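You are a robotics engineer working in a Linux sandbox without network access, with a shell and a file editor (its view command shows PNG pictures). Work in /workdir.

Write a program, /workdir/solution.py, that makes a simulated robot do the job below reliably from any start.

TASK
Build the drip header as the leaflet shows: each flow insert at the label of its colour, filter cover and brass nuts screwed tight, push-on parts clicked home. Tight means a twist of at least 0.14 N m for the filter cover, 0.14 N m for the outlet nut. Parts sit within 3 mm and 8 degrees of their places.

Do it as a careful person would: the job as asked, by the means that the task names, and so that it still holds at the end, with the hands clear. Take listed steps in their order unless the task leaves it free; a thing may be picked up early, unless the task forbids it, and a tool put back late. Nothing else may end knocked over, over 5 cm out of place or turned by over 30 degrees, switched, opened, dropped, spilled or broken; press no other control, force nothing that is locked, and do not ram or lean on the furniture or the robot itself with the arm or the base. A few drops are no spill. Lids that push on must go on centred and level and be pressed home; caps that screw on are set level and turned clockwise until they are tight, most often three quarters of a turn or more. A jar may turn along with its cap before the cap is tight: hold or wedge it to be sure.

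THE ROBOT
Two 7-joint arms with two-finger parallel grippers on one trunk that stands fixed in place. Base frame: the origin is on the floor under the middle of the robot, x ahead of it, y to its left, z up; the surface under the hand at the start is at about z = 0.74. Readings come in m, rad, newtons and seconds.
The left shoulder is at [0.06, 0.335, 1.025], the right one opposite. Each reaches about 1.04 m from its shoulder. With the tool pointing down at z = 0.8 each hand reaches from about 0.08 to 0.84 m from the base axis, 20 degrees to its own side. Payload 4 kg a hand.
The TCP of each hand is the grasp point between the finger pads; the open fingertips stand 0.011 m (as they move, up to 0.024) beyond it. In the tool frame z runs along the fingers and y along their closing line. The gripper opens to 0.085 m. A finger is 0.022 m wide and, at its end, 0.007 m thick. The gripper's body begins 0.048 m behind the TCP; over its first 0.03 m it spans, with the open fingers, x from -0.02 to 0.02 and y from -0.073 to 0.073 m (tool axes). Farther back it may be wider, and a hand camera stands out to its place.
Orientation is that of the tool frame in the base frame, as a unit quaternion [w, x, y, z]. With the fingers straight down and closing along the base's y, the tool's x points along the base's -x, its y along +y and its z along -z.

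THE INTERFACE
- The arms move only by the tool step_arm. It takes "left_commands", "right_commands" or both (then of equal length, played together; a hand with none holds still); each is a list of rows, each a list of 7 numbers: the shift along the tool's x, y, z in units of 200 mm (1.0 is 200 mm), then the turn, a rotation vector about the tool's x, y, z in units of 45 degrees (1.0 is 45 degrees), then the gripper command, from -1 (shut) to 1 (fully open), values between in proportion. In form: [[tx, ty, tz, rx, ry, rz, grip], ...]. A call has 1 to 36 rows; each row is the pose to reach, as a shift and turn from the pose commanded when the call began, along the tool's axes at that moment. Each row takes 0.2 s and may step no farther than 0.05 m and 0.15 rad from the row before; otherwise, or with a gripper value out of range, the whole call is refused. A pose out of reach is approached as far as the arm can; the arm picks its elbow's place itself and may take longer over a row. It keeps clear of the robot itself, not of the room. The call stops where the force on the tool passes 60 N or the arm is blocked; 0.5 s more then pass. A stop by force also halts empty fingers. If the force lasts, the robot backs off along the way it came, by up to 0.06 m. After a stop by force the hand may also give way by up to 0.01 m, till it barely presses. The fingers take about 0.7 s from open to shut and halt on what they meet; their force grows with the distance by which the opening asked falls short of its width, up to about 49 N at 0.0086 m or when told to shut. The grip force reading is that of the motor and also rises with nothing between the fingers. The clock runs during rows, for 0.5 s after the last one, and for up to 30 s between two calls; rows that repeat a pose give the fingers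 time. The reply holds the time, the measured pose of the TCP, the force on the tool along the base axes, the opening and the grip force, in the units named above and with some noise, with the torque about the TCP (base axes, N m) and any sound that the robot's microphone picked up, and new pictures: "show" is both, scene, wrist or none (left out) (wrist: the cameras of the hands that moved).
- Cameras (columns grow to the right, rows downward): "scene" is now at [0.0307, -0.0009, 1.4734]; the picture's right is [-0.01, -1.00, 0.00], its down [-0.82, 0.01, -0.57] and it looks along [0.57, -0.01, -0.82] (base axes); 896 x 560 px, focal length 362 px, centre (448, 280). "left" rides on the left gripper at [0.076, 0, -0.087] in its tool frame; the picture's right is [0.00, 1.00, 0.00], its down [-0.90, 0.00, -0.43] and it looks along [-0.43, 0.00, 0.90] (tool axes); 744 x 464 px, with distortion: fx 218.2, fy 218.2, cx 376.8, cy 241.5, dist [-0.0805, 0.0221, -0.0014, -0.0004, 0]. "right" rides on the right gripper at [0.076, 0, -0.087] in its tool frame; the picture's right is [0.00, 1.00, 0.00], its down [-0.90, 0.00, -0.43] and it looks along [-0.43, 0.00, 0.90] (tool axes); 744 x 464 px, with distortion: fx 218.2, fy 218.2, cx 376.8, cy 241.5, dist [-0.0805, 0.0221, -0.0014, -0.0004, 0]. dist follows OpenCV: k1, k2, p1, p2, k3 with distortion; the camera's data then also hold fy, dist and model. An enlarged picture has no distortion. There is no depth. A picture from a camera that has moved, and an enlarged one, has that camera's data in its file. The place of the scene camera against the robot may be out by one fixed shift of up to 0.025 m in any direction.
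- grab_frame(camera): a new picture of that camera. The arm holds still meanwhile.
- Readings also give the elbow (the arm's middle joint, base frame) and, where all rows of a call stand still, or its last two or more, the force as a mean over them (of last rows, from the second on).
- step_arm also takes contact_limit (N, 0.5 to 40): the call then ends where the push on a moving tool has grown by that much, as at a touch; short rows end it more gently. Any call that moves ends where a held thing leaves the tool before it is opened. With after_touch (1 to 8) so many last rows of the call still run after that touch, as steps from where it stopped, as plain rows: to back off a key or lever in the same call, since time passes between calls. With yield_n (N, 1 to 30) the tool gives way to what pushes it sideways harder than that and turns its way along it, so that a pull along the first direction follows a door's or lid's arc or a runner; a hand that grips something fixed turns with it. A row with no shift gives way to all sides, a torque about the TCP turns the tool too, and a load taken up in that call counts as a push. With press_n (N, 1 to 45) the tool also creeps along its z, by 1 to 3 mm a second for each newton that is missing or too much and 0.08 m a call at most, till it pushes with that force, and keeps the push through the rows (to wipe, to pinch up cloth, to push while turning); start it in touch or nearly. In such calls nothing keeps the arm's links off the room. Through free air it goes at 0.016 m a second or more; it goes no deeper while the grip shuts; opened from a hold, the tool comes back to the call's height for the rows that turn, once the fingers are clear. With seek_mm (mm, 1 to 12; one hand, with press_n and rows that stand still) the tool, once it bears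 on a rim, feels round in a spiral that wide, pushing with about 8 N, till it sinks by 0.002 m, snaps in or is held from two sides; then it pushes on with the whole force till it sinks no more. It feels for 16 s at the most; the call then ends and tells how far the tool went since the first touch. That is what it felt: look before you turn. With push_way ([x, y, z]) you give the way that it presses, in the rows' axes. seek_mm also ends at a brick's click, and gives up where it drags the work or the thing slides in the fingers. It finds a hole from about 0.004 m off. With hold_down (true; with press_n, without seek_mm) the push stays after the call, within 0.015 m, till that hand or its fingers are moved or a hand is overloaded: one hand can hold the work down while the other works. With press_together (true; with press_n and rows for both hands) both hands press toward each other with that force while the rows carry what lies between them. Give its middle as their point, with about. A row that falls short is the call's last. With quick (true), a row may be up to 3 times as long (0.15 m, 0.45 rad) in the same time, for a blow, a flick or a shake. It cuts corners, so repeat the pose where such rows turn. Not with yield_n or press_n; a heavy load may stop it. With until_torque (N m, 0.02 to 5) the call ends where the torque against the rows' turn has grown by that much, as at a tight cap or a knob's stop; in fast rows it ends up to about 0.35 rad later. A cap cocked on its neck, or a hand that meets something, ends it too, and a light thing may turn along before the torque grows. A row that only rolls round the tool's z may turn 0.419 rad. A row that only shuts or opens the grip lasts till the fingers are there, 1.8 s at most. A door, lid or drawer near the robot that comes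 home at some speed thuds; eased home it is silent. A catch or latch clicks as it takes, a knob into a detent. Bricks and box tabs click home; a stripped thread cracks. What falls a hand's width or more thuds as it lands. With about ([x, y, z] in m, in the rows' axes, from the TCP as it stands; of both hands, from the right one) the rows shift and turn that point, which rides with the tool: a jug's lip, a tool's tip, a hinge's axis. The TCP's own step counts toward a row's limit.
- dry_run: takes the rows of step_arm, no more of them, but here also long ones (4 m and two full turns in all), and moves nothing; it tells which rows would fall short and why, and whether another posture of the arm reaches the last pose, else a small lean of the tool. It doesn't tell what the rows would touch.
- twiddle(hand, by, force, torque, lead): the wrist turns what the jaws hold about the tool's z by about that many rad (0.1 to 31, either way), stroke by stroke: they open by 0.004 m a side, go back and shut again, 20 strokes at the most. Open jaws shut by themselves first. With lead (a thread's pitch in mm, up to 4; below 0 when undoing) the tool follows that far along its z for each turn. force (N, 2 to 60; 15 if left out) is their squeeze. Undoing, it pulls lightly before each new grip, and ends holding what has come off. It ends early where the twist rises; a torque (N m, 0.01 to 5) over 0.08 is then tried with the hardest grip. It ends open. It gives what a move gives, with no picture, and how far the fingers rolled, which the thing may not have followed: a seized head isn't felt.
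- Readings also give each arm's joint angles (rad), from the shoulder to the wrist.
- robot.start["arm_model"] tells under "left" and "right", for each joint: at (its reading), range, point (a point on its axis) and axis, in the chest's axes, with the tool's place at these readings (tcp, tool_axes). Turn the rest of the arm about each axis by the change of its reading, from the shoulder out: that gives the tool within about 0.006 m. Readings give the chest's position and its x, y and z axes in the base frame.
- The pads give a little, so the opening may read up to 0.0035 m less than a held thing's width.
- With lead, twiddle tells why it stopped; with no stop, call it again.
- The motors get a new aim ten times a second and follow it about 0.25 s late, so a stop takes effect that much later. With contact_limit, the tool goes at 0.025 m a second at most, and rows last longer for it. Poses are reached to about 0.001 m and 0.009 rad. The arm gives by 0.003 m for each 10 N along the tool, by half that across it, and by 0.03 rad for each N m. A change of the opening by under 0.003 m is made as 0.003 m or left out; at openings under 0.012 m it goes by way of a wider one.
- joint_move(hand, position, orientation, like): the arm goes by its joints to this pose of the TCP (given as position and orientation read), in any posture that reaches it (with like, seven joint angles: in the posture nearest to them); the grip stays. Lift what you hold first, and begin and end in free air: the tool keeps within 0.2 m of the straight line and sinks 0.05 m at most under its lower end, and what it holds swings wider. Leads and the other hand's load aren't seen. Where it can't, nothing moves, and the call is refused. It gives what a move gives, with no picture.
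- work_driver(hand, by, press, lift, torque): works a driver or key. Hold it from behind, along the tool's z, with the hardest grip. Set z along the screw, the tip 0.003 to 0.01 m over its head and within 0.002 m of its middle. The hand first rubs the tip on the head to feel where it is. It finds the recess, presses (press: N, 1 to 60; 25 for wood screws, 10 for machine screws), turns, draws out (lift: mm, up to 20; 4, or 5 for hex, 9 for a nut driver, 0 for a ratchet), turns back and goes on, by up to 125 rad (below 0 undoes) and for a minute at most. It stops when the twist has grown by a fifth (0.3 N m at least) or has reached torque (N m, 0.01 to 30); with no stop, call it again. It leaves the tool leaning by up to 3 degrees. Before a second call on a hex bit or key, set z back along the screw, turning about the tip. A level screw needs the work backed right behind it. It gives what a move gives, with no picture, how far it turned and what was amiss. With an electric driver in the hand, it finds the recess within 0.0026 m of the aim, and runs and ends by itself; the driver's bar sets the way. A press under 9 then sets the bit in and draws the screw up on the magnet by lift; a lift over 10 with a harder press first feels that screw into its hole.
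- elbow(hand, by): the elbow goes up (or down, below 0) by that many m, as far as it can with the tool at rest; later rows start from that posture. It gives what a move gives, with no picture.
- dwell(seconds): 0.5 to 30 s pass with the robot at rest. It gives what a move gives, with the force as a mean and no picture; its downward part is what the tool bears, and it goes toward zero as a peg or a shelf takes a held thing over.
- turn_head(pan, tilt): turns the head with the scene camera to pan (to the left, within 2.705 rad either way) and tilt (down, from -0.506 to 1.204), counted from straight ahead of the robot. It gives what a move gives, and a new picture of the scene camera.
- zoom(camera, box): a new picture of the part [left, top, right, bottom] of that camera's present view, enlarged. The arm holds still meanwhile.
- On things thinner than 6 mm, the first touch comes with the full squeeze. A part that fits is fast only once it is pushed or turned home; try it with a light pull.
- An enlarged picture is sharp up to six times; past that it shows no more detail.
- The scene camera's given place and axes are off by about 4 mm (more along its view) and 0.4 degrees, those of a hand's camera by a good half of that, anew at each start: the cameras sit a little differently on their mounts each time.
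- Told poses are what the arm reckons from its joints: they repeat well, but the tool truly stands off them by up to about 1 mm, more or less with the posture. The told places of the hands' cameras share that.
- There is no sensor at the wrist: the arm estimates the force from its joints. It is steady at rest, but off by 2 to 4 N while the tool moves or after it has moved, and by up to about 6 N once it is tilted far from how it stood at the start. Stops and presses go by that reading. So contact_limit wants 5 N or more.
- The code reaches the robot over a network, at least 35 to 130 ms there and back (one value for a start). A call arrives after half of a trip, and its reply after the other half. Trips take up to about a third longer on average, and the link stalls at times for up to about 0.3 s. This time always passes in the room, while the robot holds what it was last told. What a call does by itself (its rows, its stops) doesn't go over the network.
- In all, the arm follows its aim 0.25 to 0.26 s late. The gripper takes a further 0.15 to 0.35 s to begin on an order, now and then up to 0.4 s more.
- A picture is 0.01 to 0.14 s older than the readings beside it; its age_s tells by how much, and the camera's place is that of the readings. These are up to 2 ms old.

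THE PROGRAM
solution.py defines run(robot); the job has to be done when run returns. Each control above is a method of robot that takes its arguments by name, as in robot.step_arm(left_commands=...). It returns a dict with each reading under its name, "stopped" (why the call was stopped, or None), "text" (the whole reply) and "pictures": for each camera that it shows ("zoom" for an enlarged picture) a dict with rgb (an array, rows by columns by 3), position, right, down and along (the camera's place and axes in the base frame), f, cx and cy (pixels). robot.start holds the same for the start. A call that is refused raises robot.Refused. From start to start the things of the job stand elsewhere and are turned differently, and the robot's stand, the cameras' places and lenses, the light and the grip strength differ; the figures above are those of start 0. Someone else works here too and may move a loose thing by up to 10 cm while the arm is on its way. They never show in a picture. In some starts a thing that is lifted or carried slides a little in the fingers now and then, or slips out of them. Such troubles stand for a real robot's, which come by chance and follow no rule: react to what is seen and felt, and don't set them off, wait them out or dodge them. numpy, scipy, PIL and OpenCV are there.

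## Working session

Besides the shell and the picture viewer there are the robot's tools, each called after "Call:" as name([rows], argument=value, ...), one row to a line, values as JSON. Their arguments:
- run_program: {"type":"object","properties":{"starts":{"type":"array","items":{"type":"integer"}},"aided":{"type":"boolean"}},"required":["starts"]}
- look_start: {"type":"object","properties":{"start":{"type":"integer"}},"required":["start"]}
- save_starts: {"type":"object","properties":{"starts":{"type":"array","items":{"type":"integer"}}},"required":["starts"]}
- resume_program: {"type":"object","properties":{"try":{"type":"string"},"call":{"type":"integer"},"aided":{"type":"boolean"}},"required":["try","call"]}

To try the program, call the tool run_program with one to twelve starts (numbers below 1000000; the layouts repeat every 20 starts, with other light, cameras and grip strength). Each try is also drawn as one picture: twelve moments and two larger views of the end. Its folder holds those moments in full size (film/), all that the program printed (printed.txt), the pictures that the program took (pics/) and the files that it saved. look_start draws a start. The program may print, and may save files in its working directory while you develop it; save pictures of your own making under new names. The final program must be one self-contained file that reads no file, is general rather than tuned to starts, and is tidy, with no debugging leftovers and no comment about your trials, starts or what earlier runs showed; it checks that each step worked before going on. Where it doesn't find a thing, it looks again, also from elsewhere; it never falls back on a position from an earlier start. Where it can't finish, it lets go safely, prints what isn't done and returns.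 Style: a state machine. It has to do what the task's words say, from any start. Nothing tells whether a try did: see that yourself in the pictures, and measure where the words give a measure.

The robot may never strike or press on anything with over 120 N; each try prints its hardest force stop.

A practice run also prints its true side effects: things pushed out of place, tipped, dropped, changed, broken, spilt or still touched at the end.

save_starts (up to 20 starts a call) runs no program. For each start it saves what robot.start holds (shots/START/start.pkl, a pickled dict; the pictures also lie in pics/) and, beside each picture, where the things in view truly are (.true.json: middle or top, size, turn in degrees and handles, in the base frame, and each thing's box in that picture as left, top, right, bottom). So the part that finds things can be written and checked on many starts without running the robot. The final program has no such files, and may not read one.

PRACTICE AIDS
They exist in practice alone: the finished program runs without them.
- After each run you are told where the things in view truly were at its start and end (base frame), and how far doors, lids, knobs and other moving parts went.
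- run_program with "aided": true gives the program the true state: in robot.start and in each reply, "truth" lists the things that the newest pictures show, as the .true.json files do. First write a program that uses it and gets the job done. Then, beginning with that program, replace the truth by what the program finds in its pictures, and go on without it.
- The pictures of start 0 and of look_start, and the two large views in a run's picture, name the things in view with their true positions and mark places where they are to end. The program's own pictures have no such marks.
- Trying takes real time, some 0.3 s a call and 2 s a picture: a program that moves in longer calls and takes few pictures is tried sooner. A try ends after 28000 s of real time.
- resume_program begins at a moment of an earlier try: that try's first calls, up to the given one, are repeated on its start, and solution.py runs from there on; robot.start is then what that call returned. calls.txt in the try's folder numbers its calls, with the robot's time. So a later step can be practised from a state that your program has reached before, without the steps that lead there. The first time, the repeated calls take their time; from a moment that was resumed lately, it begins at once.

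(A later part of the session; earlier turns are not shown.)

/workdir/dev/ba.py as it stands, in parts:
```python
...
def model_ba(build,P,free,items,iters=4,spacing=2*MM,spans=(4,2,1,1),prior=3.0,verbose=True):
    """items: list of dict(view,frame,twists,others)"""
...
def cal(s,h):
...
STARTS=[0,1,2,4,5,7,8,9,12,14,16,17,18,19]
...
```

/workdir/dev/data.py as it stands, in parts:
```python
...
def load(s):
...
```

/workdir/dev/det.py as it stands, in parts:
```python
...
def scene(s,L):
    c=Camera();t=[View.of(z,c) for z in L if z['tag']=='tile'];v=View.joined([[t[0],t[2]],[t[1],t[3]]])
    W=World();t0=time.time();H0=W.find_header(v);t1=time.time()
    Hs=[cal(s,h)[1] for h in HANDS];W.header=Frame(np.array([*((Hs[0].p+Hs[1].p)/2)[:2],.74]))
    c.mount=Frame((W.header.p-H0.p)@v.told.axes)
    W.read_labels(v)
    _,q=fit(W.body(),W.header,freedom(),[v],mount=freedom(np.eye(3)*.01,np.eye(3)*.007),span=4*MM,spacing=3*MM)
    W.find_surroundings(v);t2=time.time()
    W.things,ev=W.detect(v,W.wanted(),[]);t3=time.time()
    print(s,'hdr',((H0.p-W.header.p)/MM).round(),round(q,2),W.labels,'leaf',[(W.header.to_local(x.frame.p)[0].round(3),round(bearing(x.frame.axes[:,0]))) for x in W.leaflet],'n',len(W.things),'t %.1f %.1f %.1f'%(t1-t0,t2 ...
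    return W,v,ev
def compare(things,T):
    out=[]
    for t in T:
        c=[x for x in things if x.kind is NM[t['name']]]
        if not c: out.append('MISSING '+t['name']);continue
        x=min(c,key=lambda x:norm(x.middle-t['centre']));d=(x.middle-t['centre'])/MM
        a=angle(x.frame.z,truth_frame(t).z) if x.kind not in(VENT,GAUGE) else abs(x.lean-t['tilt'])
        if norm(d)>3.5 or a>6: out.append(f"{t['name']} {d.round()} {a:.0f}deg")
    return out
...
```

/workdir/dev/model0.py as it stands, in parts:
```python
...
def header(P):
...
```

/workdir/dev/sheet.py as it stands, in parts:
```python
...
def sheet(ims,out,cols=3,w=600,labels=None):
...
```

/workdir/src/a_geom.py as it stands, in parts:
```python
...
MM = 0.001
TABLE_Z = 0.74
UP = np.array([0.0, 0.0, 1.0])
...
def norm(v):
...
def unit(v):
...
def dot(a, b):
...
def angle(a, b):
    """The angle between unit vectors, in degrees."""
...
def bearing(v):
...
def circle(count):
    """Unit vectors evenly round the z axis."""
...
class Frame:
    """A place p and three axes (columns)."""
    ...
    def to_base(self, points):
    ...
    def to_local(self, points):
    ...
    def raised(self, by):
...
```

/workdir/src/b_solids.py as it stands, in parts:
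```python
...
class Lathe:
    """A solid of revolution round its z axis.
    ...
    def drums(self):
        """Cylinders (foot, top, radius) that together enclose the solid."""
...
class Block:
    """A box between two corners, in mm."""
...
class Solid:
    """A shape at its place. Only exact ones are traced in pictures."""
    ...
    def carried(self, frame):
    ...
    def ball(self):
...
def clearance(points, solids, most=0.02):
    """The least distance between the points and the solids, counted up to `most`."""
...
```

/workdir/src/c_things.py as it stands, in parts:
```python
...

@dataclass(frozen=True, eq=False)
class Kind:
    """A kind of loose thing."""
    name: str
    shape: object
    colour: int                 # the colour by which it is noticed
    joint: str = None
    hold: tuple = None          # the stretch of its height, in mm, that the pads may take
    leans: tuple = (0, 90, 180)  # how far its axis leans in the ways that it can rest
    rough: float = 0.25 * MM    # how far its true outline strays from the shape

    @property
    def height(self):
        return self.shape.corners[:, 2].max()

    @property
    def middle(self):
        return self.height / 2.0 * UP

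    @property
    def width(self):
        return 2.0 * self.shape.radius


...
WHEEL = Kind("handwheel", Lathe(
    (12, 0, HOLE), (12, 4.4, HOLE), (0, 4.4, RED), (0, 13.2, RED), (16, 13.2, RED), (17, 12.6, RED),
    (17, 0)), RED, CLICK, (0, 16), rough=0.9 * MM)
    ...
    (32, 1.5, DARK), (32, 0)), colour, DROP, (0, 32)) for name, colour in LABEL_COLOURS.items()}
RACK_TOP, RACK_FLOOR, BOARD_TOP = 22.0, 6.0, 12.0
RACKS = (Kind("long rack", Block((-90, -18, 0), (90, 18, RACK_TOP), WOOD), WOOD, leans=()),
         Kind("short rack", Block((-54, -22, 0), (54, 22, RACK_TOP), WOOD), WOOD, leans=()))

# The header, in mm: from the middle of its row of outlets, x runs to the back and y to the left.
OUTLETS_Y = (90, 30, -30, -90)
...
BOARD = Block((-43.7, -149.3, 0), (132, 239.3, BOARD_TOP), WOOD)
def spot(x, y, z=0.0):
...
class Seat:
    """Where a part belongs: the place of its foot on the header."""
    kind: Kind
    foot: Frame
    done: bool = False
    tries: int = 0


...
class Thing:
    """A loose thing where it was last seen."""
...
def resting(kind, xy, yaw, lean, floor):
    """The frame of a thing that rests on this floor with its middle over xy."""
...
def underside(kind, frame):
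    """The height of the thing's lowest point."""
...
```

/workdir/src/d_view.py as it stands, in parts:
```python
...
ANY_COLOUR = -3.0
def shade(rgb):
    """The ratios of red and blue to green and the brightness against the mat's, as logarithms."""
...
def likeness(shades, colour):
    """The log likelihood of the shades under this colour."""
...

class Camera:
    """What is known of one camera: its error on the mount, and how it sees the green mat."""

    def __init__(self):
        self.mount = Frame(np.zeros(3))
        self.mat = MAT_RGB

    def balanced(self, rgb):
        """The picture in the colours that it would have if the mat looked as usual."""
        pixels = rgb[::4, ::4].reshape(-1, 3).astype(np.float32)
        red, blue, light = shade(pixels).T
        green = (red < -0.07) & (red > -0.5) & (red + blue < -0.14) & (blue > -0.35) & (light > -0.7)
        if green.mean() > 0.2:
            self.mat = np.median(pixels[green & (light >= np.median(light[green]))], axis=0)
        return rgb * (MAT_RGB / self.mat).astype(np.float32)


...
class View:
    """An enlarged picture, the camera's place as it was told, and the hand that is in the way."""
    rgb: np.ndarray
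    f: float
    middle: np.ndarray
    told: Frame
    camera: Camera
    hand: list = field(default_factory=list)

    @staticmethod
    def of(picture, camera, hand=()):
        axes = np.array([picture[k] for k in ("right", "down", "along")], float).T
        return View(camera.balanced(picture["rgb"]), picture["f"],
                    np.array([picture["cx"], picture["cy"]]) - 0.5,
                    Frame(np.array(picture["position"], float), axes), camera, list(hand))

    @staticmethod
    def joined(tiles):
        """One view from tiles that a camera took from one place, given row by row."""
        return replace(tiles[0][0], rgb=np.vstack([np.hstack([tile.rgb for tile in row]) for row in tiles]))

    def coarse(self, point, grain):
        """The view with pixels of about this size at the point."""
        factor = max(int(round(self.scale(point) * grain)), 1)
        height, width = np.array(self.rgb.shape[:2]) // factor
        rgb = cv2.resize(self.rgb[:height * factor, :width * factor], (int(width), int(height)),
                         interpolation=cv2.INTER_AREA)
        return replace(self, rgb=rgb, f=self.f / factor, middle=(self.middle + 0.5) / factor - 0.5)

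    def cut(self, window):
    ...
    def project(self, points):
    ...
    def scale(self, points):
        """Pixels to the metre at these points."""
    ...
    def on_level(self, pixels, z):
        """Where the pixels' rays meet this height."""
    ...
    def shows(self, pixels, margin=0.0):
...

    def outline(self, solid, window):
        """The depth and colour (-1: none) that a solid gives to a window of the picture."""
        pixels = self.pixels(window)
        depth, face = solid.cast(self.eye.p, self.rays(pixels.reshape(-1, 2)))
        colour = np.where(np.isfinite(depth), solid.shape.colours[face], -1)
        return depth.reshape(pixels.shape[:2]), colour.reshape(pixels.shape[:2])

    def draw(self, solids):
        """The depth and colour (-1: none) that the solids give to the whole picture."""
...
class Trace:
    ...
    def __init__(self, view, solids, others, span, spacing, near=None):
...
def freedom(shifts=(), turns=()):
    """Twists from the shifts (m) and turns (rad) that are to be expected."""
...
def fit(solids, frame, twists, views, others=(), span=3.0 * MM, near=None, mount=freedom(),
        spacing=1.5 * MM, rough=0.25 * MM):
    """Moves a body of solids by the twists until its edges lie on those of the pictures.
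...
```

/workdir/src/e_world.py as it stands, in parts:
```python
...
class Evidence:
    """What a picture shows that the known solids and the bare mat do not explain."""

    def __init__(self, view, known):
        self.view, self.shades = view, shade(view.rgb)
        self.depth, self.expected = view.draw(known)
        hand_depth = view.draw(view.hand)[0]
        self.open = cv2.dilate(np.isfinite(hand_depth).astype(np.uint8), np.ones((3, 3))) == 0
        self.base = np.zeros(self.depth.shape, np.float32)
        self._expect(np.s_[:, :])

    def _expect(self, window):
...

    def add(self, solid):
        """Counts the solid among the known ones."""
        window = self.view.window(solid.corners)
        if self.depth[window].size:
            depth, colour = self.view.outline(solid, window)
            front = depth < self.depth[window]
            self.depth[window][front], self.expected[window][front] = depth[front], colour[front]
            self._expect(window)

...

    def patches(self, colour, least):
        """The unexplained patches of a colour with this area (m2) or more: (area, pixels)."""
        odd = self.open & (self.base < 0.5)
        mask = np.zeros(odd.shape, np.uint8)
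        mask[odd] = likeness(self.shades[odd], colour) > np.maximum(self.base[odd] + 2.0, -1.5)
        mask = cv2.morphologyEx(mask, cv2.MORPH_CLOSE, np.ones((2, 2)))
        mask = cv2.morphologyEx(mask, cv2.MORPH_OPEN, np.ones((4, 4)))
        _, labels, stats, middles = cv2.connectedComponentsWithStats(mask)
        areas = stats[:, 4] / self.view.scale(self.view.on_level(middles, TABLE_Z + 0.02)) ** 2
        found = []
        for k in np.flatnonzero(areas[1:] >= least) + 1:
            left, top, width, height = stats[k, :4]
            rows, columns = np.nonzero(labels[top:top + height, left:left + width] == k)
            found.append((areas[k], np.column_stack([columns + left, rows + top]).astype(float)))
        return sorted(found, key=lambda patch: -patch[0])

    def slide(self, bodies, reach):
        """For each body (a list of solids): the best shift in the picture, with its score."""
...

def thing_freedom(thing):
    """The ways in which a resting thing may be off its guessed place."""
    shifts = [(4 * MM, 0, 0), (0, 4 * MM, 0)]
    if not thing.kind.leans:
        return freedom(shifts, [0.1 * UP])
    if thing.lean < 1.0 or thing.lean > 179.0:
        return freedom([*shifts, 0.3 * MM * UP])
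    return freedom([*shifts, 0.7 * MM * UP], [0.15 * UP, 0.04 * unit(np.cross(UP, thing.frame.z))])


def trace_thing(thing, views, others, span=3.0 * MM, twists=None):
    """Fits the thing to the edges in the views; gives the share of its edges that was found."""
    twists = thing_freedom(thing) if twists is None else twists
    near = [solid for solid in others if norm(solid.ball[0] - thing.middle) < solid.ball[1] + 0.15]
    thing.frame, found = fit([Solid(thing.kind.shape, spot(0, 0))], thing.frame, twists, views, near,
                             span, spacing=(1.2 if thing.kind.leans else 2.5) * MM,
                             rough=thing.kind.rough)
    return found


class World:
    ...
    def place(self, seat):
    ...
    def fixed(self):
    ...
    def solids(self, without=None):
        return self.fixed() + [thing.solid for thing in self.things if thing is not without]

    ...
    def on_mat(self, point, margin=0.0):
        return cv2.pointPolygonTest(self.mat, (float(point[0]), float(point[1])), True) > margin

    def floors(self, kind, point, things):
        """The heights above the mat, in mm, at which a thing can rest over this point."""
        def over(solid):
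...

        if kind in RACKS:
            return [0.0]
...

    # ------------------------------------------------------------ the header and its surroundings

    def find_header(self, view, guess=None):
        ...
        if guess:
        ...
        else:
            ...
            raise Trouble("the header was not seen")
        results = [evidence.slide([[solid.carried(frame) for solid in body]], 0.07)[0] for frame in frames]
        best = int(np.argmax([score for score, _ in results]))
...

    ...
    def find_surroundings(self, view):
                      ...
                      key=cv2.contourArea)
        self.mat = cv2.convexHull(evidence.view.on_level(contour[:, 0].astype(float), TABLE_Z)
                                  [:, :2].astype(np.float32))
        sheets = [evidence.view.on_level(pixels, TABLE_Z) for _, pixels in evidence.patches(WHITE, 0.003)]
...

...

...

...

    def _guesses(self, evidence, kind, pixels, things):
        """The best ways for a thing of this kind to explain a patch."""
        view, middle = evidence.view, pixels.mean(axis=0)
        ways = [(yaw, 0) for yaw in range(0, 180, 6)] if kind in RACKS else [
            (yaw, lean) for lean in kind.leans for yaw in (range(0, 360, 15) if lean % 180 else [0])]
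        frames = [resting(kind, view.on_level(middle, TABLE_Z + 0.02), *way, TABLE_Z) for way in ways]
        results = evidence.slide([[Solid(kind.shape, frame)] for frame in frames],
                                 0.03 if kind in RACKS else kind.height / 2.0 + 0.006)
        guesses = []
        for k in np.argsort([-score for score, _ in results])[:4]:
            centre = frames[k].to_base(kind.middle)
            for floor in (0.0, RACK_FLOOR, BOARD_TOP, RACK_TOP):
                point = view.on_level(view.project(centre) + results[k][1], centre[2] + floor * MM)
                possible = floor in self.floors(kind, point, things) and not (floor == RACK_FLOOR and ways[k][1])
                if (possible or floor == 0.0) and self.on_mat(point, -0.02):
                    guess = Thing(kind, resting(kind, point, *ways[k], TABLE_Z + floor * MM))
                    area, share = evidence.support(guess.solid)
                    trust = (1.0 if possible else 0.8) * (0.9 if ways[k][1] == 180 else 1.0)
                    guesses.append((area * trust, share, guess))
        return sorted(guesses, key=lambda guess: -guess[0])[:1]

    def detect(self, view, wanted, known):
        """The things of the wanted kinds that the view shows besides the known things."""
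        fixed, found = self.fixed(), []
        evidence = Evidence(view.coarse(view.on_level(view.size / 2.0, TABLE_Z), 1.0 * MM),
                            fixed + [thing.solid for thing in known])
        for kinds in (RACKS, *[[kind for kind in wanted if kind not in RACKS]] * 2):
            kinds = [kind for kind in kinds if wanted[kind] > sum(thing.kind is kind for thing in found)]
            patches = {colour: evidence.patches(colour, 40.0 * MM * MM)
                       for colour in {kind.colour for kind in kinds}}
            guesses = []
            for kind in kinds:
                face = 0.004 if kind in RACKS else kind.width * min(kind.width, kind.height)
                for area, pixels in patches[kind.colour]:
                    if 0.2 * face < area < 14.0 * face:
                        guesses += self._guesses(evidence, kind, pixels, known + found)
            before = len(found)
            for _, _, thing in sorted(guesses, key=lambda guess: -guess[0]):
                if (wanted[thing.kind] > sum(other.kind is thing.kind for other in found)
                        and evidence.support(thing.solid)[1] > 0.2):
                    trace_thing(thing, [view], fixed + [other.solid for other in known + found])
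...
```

View /workdir/dev/s.png

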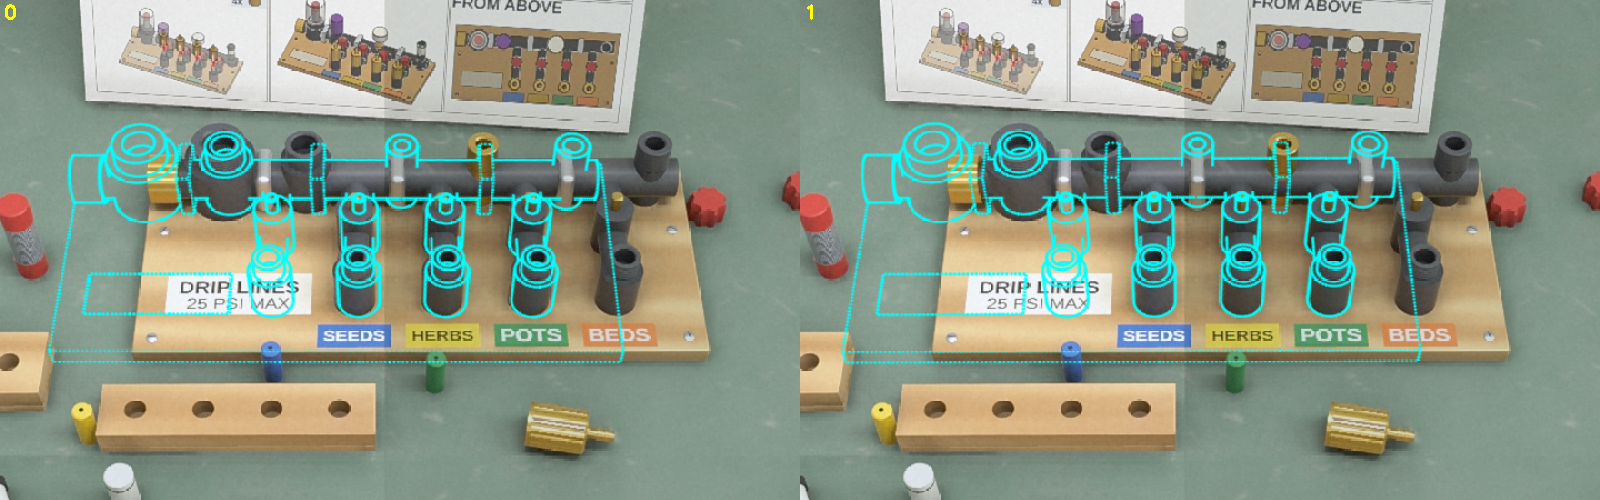

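```bash
cd /workdir; python - <<'EOF'
s=open('/workdir/src/d_view.py').read()
a=s.index("    @staticmethod\n    def joined");b=s.index("    def coarse")
s=s[:a]+s[b:]
s=s.replace('''class Camera:''','''def joined(tiles):
    """One picture from equally enlarged tiles that a camera took from one place."""
    middles = np.array([[tile["cx"], tile["cy"]] for tile in tiles])
    corners = np.round(middles.max(axis=0) - middles).astype(int)
    height, width = tiles[0]["rgb"].shape[:2]
    rgb = np.zeros((corners[:, 1].max() + height, corners[:, 0].max() + width, 3), np.uint8)
    for tile, (left, top) in zip(tiles, corners):
        rgb[top:top + height, left:left + width] = tile["rgb"]
    return {**tiles[0], "rgb": rgb, "cx": middles[:, 0].max(), "cy": middles[:, 1].max()}


class Camera:''')
open('/workdir/src/d_view.py','w').write(s)
s=open('/workdir/src/e_world.py').read()
s=s.replace("for solid in body]], 0.07)[0] for frame in frames]","for solid in body]], 0.05 if guess else 0.16)[0]\n                   for frame in frames]")
open('/workdir/src/e_world.py','w').write(s)
s=open('/workdir/dev/det.py').read()
s=s.replace("t=[View.of(z,c) for z in L if z['tag']=='tile'];v=View.joined([[t[0],t[2]],[t[1],t[3]]])","v=View.of(joined([z for z in L if z['tag']=='tile']),c)")
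open('/workdir/dev/det.py','w').write(s)
EOF
cd dev; (python det.py 0 1 2 4 5 7 8 > a.txt 2>&1 &  python det.py 9 12 14 16 17 18 19 > b.txt 2>&1; wait); cat a.txt b.txt
```

```text
0 hdr [-11.  -4.   5.] 0.89 (12, 13, 14, 15) leaf [(np.float64(0.164), -6)] n 20 t 0.9 0.2 17.0
    ['pressure cartridge [-27. 232.  -9.] 90deg', 'filter cover [289. 325.   1.] 99deg', 'pressure gauge [380. 481.   1.] 90deg', 'air vent [ -1. 135.   1.] 1deg', 'valve handwheel [-2.  2.  5.] 89deg']
1 hdr [-11.   4.   7.] 0.9 (12, 13, 14, 15) leaf [(np.float64(0.154), 10)] n 20 t 0.6 0.2 12.8
    ['pressure cartridge [217. 420.  -9.] 91deg', 'yellow flow insert [ -72. -466.   -9.] 89deg', 'orange flow insert [-3. -1. 16.] 0deg', 'cartridge cap [-0. -0.  1.] 179deg', 'pressure gauge [512. 243.  -4.] 56deg', 'air vent [400. 462.   1.] 1deg', 'valve handwheel [-4.  1.  5.] 90deg', 'outlet nut [ 56. 102.   0.] 24deg']
2 hdr [-4.  8.  5.] 0.9 (12, 13, 14, 15) leaf [(np.float64(0.136), -10)] n 19 t 0.5 0.1 14.0
    ['pressure cartridge [ 34. 117.  -9.] 90deg', 'MISSING blue flow insert', 'yellow flow insert [ 175. -450.  -10.] 91deg', 'cartridge cap [ 0. -1.  1.] 180deg', 'pressure gauge [182. 350.   1.] 0deg', 'valve handwheel [-4.  2.  5.] 92deg', 'outlet nut [-84.   3.   0.] 111deg']
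4 hdr [-6. 18.  3.] 0.85 (12, 13, 14, 15) leaf [(np.float64(0.144), -2)] n 20 t 1.2 0.3 14.7
    ['pressure cartridge [577. 389.  -9.] 89deg', 'yellow flow insert [  60. -505.  -10.] 91deg', 'orange flow insert [-1. -1.  0.] 179deg', 'pressure gauge [-523. -178.   -4.] 56deg', 'air vent [-318.  241.   -0.] 0deg', 'outlet nut [-368. -183.    0.] 0deg', 'outlet nut [-485. -136.    0.] 47deg']
5 hdr [ 8.  8. 12.] 0.89 (12, 13, 14, 15) leaf [(np.float64(0.146), -10)] n 18 t 0.7 0.1 14.7
    ['pressure cartridge [-335. -135.   -9.] 89deg', 'MISSING blue flow insert', 'yellow flow insert [ -73. -695.  -10.] 90deg', 'MISSING orange flow insert', 'pressure gauge [748. 582.  -4.] 57deg', 'air vent [  -91. -1148.     1.] 0deg', 'outlet nut [ 173. -658.  -14.] 90deg', 'outlet nut [  22. -439.    0.] 27deg']
7 hdr [13. -1. -6.] 0.89 (12, 13, 14, 15) leaf [(np.float64(0.189), -8)] n 20 t 0.6 0.1 13.4
    ['pressure cartridge [247. 391.  -9.] 88deg', 'yellow flow insert [ -31. -450.  -15.] 89deg', 'filter cover [372. 480.   1.] 136deg', 'cartridge cap [0. 1. 1.] 180deg', 'pressure gauge [-316. -161.   -4.] 56deg', 'air vent [-407.   -4.    1.] 1deg']
8 hdr [-7.  2.  1.] 0.83 (12, 13, 14, 15) leaf [(np.float64(0.131), -6)] n 20 t 0.8 0.1 14.9
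    ['pressure cartridge [559. 471.  -9.] 90deg', 'yellow flow insert [ 107. -434.   -9.] 90deg', 'green flow insert [ 10.   1. -15.] 90deg', 'cartridge cap [ 0. -1.  1.] 180deg', 'pressure gauge [346. 604.  -4.] 56deg', 'air vent [528. 214.   1.] 0deg', 'valve handwheel [-3.  3.  5.] 91deg', 'outlet nut [ 26. 236.   0.] 106deg', 'outlet nut [-75. 372.   0.] 162deg']
9 hdr [-9. -1.  7.] 0.89 (12, 13, 14, 15) leaf [(np.float64(0.168), -8)] n 19 t 0.6 0.1 17.1
    ['pressure cartridge [-226.  -15.   -9.] 87deg', 'blue flow insert [-2. -0. 16.] 0deg', 'yellow flow insert [  52. -349.  -10.] 91deg', 'MISSING green flow insert', 'orange flow insert [-2. -0. 16.] 0deg', 'filter cover [262. 410.   1.] 110deg', 'pressure gauge [395. 342.   1.] 90deg', 'air vent [109.  83.   1.] 0deg', 'valve handwheel [-3. -1.  5.] 90deg', 'valve handwheel [-3.  3.  5.] 91deg', 'outlet nut [-19.  81.   0.] 164deg']
12 hdr [ 5. 16. -1.] 0.89 (12, 13, 14, 15) leaf [(np.float64(0.172), -14)] n 19 t 0.8 0.1 15.4
    ['pressure cartridge [-446.   83.   -9.] 90deg', 'MISSING blue flow insert', 'yellow flow insert [ -31. -518.  -10.] 93deg', 'air vent [418. 405.   1.] 0deg', 'valve handwheel [-4.  1.  5.] 91deg', 'valve handwheel [-4.  2.  5.] 91deg', 'outlet nut [   8. -132.   -1.] 63deg', 'outlet nut [-79. -84.   0.] 93deg']
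14 hdr [13. 12.  7.] 0.89 (12, 13, 14, 15) leaf [(np.float64(0.126), -12)] n 20 t 0.6 0.1 14.3
    ['pressure cartridge [-14. 449.  -9.] 90deg', 'yellow flow insert [  12. -481.   -9.] 91deg', 'filter cover [287. 349.   1.] 12deg', 'cartridge cap [-0.  0.  1.] 180deg', 'pressure gauge [ 811. -782.   -4.] 56deg', 'air vent [-255.   -2.   -0.] 0deg', 'valve handwheel [-5.  4.  5.] 91deg', 'outlet nut [ 112. -201.   14.] 90deg', 'outlet nut [ 105. -118.   14.] 90deg']
16 hdr [-10.   8.   1.] 0.88 (12, 13, 14, 15) leaf [(np.float64(0.201), -8)] n 20 t 0.8 0.2 15.0
    ['pressure cartridge [-11. -46.  -9.] 91deg', 'yellow flow insert [ -81. -484.   -9.] 89deg', 'green flow insert [ 11.  -0. -10.] 90deg', 'pressure gauge [-494.  286.   -4.] 57deg', 'air vent [ 701. -739.   -1.] 0deg', 'valve handwheel [-3.  2.  5.] 91deg', 'outlet nut [-388. -342.    0.] 19deg', 'outlet nut [-414. -169.   -1.] 4deg']
17 hdr [-7. -4. -4.] 0.87 (12, 13, 14, 15) leaf [(np.float64(0.237), 0)] n 20 t 0.9 0.1 14.3
    ['pressure cartridge [-64. 382.  -9.] 90deg', 'yellow flow insert [  27. -601.  -10.] 91deg', 'orange flow insert [10.  2. -9.] 91deg', 'filter cover [450. 435.   1.] 36deg', 'pressure gauge [611. 303.  -4.] 57deg', 'air vent [-362.   -6.    1.] 0deg', 'valve handwheel [-3. -1.  5.] 91deg', 'valve handwheel [-3.  0.  5.] 91deg', 'outlet nut [-313. -363.    0.] 18deg', 'outlet nut [-378. -277.    0.] 50deg']
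18 hdr [ -8. -12.  -1.] 0.88 (12, 13, 14, 15) leaf [(np.float64(0.159), -6)] n 20 t 0.6 0.1 14.2
    ['pressure cartridge [-118.  291.   -9.] 89deg', 'blue flow insert [0. 1. 0.] 177deg', 'yellow flow insert [ -62. -294.   -9.] 89deg', 'pressure gauge [473. 558.   1.] 90deg', 'outlet nut [   3. -196.    0.] 27deg', 'outlet nut [-20. -89.   0.] 119deg']
19 hdr [ 2. -8. 10.] 0.9 (12, 13, 14, 15) leaf [(np.float64(0.225), -2)] n 18 t 0.6 0.1 16.0
    ['pressure cartridge [ 59. 522.  -9.] 90deg', 'MISSING blue flow insert', 'yellow flow insert [ -21. -264.   -9.] 90deg', 'MISSING green flow insert', 'pressure gauge [663. 607.   1.] 90deg', 'air vent [272. 241.   1.] 0deg', 'outlet nut [96. 48.  0.] 127deg']
```

View /workdir/dev/det1.png

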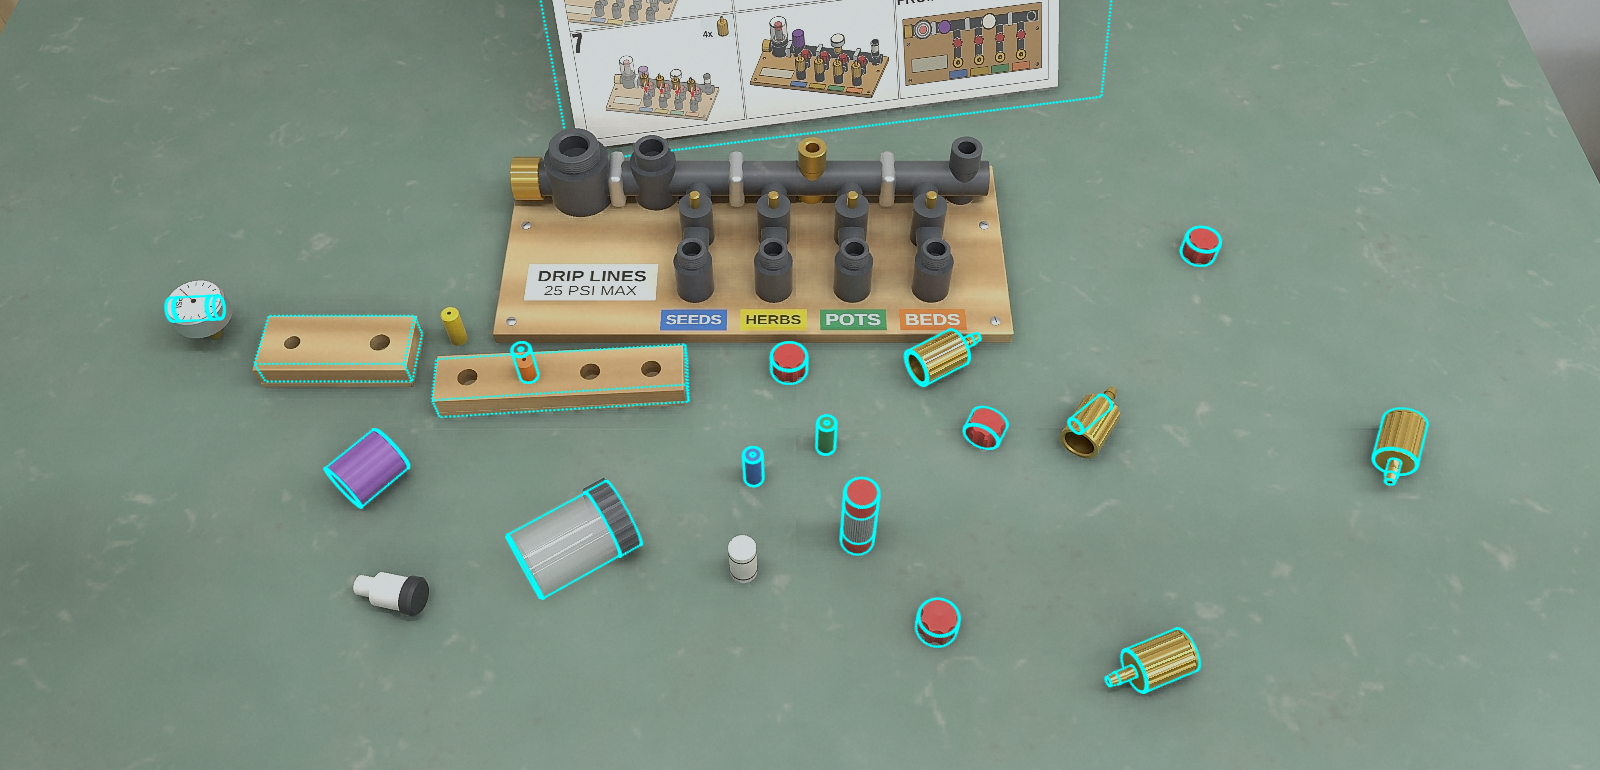

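```bash
cd /workdir/dev; cat > ba3.py <<'EOF'
from det import *
def rack(n):
    def b(P):
        p=type('P',(),P)
        xs=[-p.h2,-p.h1,p.h1,p.h2] if n==4 else [-p.h1,p.h1]
        return [Solid(Block((-p.l,-p.w,0),(p.l,p.w,p.h),WOOD),spot(0,0))]+[Solid(Lathe((p.h,p.r,DEEP),(p.h+.1,p.r,DEEP),(p.h+.1,0)),spot(x,0)) for x in xs]
    return b
for name,n,P in(('long rack',4,dict(l=90,w=18,h=22,h1=22.5,h2=67.5,r=7)),('short rack',2,dict(l=54,w=22,h=22,h1=30,r=6.2))):
    items=[]
    for s in STARTS:
        L,T=load(s);th=pickle.load(open(f'w{s}.pkl','rb'))[0];F=[Frame(p,R) for k,p,R in th if k==name][0];C={h:cal(s,h) for h in HANDS}
        for z in L:
            if z['hand']!='scene' and z['tag']!='fingers':
                c,H=C[z['hand']];v=mk(z,c)
                if v.shows(v.project(F.p),60): items.append(dict(view=v,frame=F.raised(H.p[2]-.74),twists=freedom([(.003,0,0),(0,.003,0),(0,0,.0001)],[.02*UP]),span=4*MM))
    print(len(items));model_ba(rack(n),P,list(P),items[::len(items)//30+1],iters=5,spans=(5,3,2,1,1))
EOF
python ba3.py
```

```text
105
0 q [0.16 0.24] rms 1.88 step 1.96
1 q [0.36 0.44] rms 0.87 step 0.41
2 q [0.42 0.57] rms 0.5 step 0.29
3 q [0.43 0.61] rms 0.27 step 0.1
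4 q [0.45 0.63] rms 0.2 step 0.02
l=89.49 w=20.08 h=19.48 h1=22.04 h2=66.12 r=7.15
21
0 q [0.08 0.23] rms 2.76 step 2.14
1 q [0.07 0.25] rms 1.13 step 0.67
2 q [0.17 0.42] rms 0.71 step 0.18
3 q [0.18 0.44] rms 0.35 step 0.07
4 q [0.18 0.45] rms 0.33 step 0.03
l=55.17 w=24.89 h=21.65 h1=31.96 r=5.76
```

```bash
cd /workdir; python - <<'EOF'
s=open('/workdir/src/c_things.py').read()
a=s.index("RACK_TOP, RACK_FLOOR");b=s.index("# The header, in mm")
s=s[:a]+'''RACKS = (Kind("long rack", Block((-89.5, -20, 0), (89.5, 20, 19.7), WOOD), WOOD, leans=(),
              holes=(-66, -22, 22, 66)),
         Kind("short rack", Block((-55, -25, 0), (55, 25, 21.8), WOOD), WOOD, leans=(), holes=(-32, 32)))
HOLE_DEPTH = 14.0 * MM
BOARD_TOP = 12.0

'''+s[b:]
s=s.replace('''    rough: float = 0.25 * MM    # how far its true outline strays from the shape
''','''    rough: float = 0.25 * MM    # how far its true outline strays from the shape
    holes: tuple = ()           # where a rack has holes, in mm along it

    @cached_property
    def solids(self):
        mouth = Lathe((0, 6.8, DEEP), (0.1, 6.8, DEEP), (0.1, 0))
        return [Solid(self.shape, spot(0, 0))] + [Solid(mouth, spot(x, 0, self.height / MM), False)
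                                                  for x in self.holes]
''')
s=s.replace('''    @property
    def middle(self):
        return self.frame.to_base''','''    @property
    def solids(self):
        return [solid.carried(self.frame) for solid in self.kind.solids]

    @property
    def middle(self):
        return self.frame.to_base''')
open('/workdir/src/c_things.py','w').write(s)

s=open('/workdir/src/e_world.py').read()
s=s.replace('''    def __init__(self, view, known):
        self.view, self.shades = view, shade(view.rgb)
        self.depth, self.expected = view.draw(known)
        hand_depth = view.draw(view.hand)[0]
        self.open = cv2.dilate(np.isfinite(hand_depth).astype(np.uint8), np.ones((3, 3))) == 0
''','''    def __init__(self, view, known, mat=None):
        self.view, self.shades = view, shade(view.rgb)
        self.depth, self.expected = view.draw(known)
        hand_depth = view.draw(view.hand)[0]
        self.open = cv2.dilate(np.isfinite(hand_depth).astype(np.uint8), np.ones((3, 3))) == 0
        if mat is not None:
            self.open &= view.inside(mat)
''')
a=s.index("    def add(self, solid)");b=s.index("    def patches(")
s=s[:a]+'''    def add(self, solids):
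        """Counts the solids among the known ones."""
        window = self.view.window(solids[0].corners)
        if self.depth[window].size:
            depth, colour = self.view.cut(window).draw(solids)
            front = depth < self.depth[window]
            self.depth[window][front], self.expected[window][front] = depth[front], colour[front]
            self._expect(window)

    def gain(self, colour, window):
        """For each pixel, from -1 to 1: how much better this colour explains it."""
        own, base = np.maximum(likeness(self.shades[window], colour), ANY_COLOUR), self.base[window]
        gain = np.tanh((own - base) / 3.0) - 0.4 * np.exp(ANY_COLOUR - np.maximum(own, base))
        return (gain * self.open[window]).astype(np.float32)

    def support(self, solids):
        """The area (m2) that speaks for the solids, and that area as a share of what shows of them."""
        window = self.view.window(solids[0].corners)
        if not self.depth[window].size:
            return 0.0, 0.0
        depth, colours = self.view.cut(window).draw(solids)
        seen = (depth < self.depth[window] + 2.0 * MM) & self.open[window]
        total = sum(self.gain(colour, window)[seen & (colours == colour)].sum()
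                    for colour in np.unique(colours[seen & (colours >= 0)]))
        area = total / self.view.scale(solids[0].ball[0]) ** 2
        return area, total / max(np.sum(seen & (colours >= 0)), 0.6 * np.sum(colours >= 0), 1)

'''+s[b:]
s=s.replace("fit([Solid(thing.kind.shape, spot(0, 0))], thing.frame","fit(thing.kind.solids, thing.frame")
s=s.replace("[thing.solid for thing in self.things if thing is not without]","solids_of(thing for thing in self.things if thing is not without)")
s=s.replace('''def thing_freedom(thing):''','''def solids_of(things):
    return [solid for thing in things for solid in thing.solids]


def thing_freedom(thing):''')
a=s.index("    def floors(self");b=s.index("    # ------------------------------------------------------------ the header and its")
s=s[:a]+'''    def floor(self, point, things):
        """The height of the mat, board or rack under this point."""
        probe = np.array([[*point[:2], TABLE_Z + 0.006]])
        for solid in [Solid(BOARD, self.header), *(thing.solid for thing in things if thing.kind in RACKS)]:
            if solid.shape.gap(solid.frame.to_local(probe))[0] < 0.0:
                return TABLE_Z + solid.shape.high[2]
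        return TABLE_Z

'''+s[b:]
a=s.index("    def _guesses(self")
s=s[:a]+'''    def _guesses(self, evidence, kind, pixels, things):
        """The likeliest ways, unlike each other, for a thing of this kind to explain a patch."""
        view, middle = evidence.view, pixels.mean(axis=0)
        ways = [(yaw, 0) for yaw in range(0, 180, 6)] if kind in RACKS else [
            (yaw, lean) for lean in kind.leans for yaw in (range(0, 360, 20) if lean % 180 else [0])]
        frames = [resting(kind, view.on_level(middle, TABLE_Z + 0.02), *way, TABLE_Z) for way in ways]
        results = evidence.slide([[Solid(kind.shape, frame)] for frame in frames],
                                 0.03 if kind in RACKS else kind.height / 2.0 + 0.006)
        scores = np.array([score for score, _ in results])
        chosen, guesses = [], []
        for k in np.argsort(-scores):
            if scores[k] > 0.7 * scores.max() and all(angle(frames[k].z, frames[j].z) > 40 for j in chosen):
                chosen.append(k)
        for k in chosen[:4]:
            centre = frames[k].to_base(kind.middle)
            pixel = view.project(centre) + results[k][1]
            floors = {TABLE_Z, self.floor(view.on_level(pixel, centre[2] + 0.016), things)}
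            for floor in [TABLE_Z] if kind in RACKS else floors:
                point = view.on_level(pixel, centre[2] + floor - TABLE_Z)
                guesses.append(Thing(kind, resting(kind, point, *ways[k], floor)))
        for rack in things if kind.leans and kind.shape.drums[0][2] < 7.0 * MM else ():
            for x in rack.kind.holes:
                peg = Thing(kind, Frame((rack.frame @ spot(x, 0)).raised(rack.kind.height - HOLE_DEPTH).p))
                if norm(view.project(peg.middle) - middle) < 0.02 * view.scale(peg.middle):
                    guesses.append(peg)
        return guesses

    def _plausibility(self, thing, things):
        """How readily a thing comes to rest like this."""
        bearers = [Solid(BOARD, self.header), *(other.solid for other in things if other.kind in RACKS)]
        if thing.kind in RACKS:
            return 1.0
        lowest = underside(thing.kind, thing.frame)
        pegged = thing.lean < 1.0 and TABLE_Z + 0.004 < lowest < TABLE_Z + 0.01
        odds = 0.85 if thing.lean > 135.0 or (thing.lean > 45.0 and thing.kind is WHEEL) else 1.0
        if not pegged and clearance(thing.frame.to_base(thing.kind.shape.skin), bearers) < -3.0 * MM:
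            odds *= 0.7
        return odds * (0.9 if lowest > TABLE_Z + 0.01 else 1.0)

    def _best_of(self, guesses, view, evidence, things):
        """Fits the rival guesses; gives the best one, marked if another is nearly as good."""
        others, rated = self.fixed() + solids_of(things), []
        for guess in guesses:
            found = trace_thing(guess, [view], others)
            area, share = evidence.support(guess.solids)
            if share > 0.3:
                rated.append((area * (0.5 + found) * self._plausibility(guess, things), guess))
        if not rated:
            return None
        score, best = max(rated, key=lambda entry: entry[0])
        best.doubt = max([rival / score for rival, other in rated if angle(other.frame.z, best.frame.z) > 30.0],
                         default=0.0)
        return best

    def detect(self, view, wanted, known):
        """The things of the wanted kinds that the view shows besides the known ones."""
        evidence = Evidence(view.coarse(view.on_level(view.size / 2.0, TABLE_Z), 1.0 * MM),
                            self.fixed() + solids_of(known), self.mat)
        wanted, found = Counter(wanted), []
        for racks in (True, False, False):
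            kinds = [kind for kind in +wanted if (kind in RACKS) == racks]
            patches = {colour: evidence.patches(colour, 40.0 * MM * MM)
                       for colour in {kind.colour for kind in kinds}}
            cases = []
            for kind in kinds:
                face = 0.004 if racks else kind.width * min(kind.width, kind.height)
                for area, pixels in patches[kind.colour]:
                    if 0.2 * face < area < 12.0 * face:
                        guesses = self._guesses(evidence, kind, pixels, known + found)
                        cases.append((max([evidence.support(guess.solids)[0] for guess in guesses],
                                          default=0.0), kind, guesses))
            before = len(found)
            for area, kind, guesses in sorted(cases, key=lambda case: -case[0]):
                guesses = [guess for guess in guesses
                           if wanted[kind] and evidence.support(guess.solids)[0] > 0.6 * abs(area)]
                thing = self._best_of(guesses, view, evidence, known + found)
                if thing:
                    found.append(thing)
                    wanted[kind] -= 1
                    evidence.add(thing.solids)
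            if not racks and len(found) == before:
                break
        return found, evidence
'''
s=s.replace('''        self.mat = cv2.convexHull(evidence.view.on_level(contour[:, 0].astype(float), TABLE_Z)
                                  [:, :2].astype(np.float32))''','''        corners = cv2.approxPolyDP(cv2.convexHull(contour), 3.0, True)[:, 0]
        self.mat = evidence.view.on_level(corners.astype(float), TABLE_Z)''')
s=s.replace('''        return cv2.pointPolygonTest(self.mat, (float(point[0]), float(point[1])), True) > margin''','''        return within(self.mat, point) > margin''')
open('/workdir/src/e_world.py','w').write(s)

s=open('/workdir/src/c_things.py').read()
s=s.replace('''    kind: Kind
    frame: Frame
''','''    kind: Kind
    frame: Frame
    doubt: float = 0.0          # how well another way of lying would fit, against this one
''')
open('/workdir/src/c_things.py','w').write(s)
s=open('/workdir/src/a_geom.py').read()
s=s.replace('''@dataclass(frozen=True, eq=False)
class Frame''','''def within(corners, points):
    """How far the points lie inside a level convex polygon."""
    inward = unit(np.cross(UP, np.roll(corners, -1, axis=0) - corners))
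    inward *= np.sign(dot(inward, corners.mean(axis=0) - corners))[:, None]
    return np.min(points @ inward.T - dot(corners, inward), axis=-1)


@dataclass(frozen=True, eq=False)
class Frame''')
open('/workdir/src/a_geom.py','w').write(s)
s=open('/workdir/src/d_view.py').read()
s=s.replace('''    def outline(self''','''    def inside(self, corners):
        """Which pixels look at a level convex polygon, or at what stands on it."""
        step = 8
        rows, columns = self.rgb.shape[:2]
        points = self.on_level(self.pixels(np.s_[0:rows:step, 0:columns:step]) + step / 2.0, corners[0, 2])
        depth = cv2.resize(within(corners, points), None, fx=step, fy=step)
        return depth[:rows, :columns] > 0.005

    def outline(self''')
open('/workdir/src/d_view.py','w').write(s)
s=open('/workdir/dev/det.py').read()
s=s.replace('''f"{t['name']} {d.round()} {a:.0f}deg")''','''f"{t['name']} {d.round()} {a:.0f}deg doubt {x.doubt:.2f}")''').replace("W.labels,'leaf',[(W.header.to_local(x.frame.p)[0].round(3),round(bearing(x.frame.axes[:,0]))) for x in W.leaflet],","")
open('/workdir/dev/det.py','w').write(s)
EOF
cd dev; (python det.py 0 1 2 4 5 7 8 > a.txt 2>&1 &  python det.py 9 12 14 16 17 18 19 > b.txt 2>&1; wait); cat a.txt b.txt
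```

```text
0 hdr [-11.  -4.   5.] 0.89 n 20 t 0.7 0.2 8.4
    []
1 hdr [-11.   4.   7.] 0.9 n 20 t 0.6 0.2 6.0
    ['yellow flow insert [  8.   4. -10.] 98deg doubt 0.91']
2 hdr [-4.  8.  5.] 0.9 n 20 t 0.5 0.1 7.8
    []
4 hdr [-6. 18.  3.] 0.85 n 20 t 0.8 0.1 8.5
    ['pressure cartridge [183. 431.  -9.] 93deg doubt 0.97', 'pressure gauge [-82. 398.  -4.] 56deg doubt 0.93', 'air vent [186. 419.  -0.] 0deg doubt 0.94']
5 hdr [ 8.  8. 12.] 0.89 n 20 t 0.7 0.1 6.7
    ['yellow flow insert [  9.   4. -10.] 91deg doubt 0.91', 'cartridge cap [-1. -2.  1.] 176deg doubt 0.93']
7 hdr [13. -1. -6.] 0.89 n 20 t 0.5 0.1 7.0
    ['cartridge cap [0. 0. 1.] 180deg doubt 0.99', 'air vent [-149.  443.    1.] 0deg doubt 0.94']
8 hdr [-7.  2.  1.] 0.83 n 20 t 0.8 0.1 6.3
    ['orange flow insert [  8.   3. -10.] 93deg doubt 0.90']
9 hdr [-9. -1.  7.] 0.89 n 20 t 0.6 0.1 7.4
    []
12 hdr [ 5. 16. -1.] 0.89 n 20 t 1.0 0.1 7.9
    ['pressure cartridge [-214. -414.   -9.] 88deg doubt 1.00', 'yellow flow insert [10.  2. -9.] 86deg doubt 0.91', 'cartridge cap [-2. -2.  1.] 176deg doubt 0.88', 'pressure gauge [215. 662.  -4.] 57deg doubt 0.91', 'air vent [ 18. 403.   1.] 0deg doubt 0.97']
14 hdr [13. 12.  7.] 0.89 n 20 t 0.5 0.1 6.6
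    ['yellow flow insert [  8.   3. -10.] 93deg doubt 0.91', 'orange flow insert [  7.   4. -10.] 96deg doubt 0.91']
16 hdr [-10.   8.   1.] 0.88 n 20 t 1.3 0.2 7.0
    []
17 hdr [-7. -4. -4.] 0.87 n 20 t 0.9 0.1 5.6
    ['orange flow insert [10.  2. -9.] 91deg doubt 0.91']
18 hdr [ -8. -12.  -1.] 0.88 n 20 t 0.5 0.1 6.2
    ['blue flow insert [0. 1. 0.] 177deg doubt 0.93', 'yellow flow insert [  8.   4. -10.] 96deg doubt 0.91']
19 hdr [ 2. -8. 10.] 0.9 n 20 t 0.8 0.2 6.8
    ['orange flow insert [  8.   4. -10.] 94deg doubt 0.90']
```

```bash
cd /workdir/dev; cat > t1.py <<'EOF'
from det import *
ims=[]
for s in (4,7,12):
    L,T=load(s);c=Camera();v=View.of(joined([z for z in L if z['tag']=='tile']),c);w=pickle.load(open(f'w{s}.pkl','rb'));c.mount=Frame(w[2],w[3])
    im=np.clip(v.rgb,0,255).astype(np.uint8);cv2.polylines(im,[v.project(w[4]).astype(np.int32)],True,(255,0,255),4)
    for k,p,R in w[0]: cv2.circle(im,tuple(v.project(p).astype(int)),20,(0,255,255),3)
    ims.append(im)
sheet(ims,'s.png',3,600)
EOF
python t1.py
```

```text
(no output)
```

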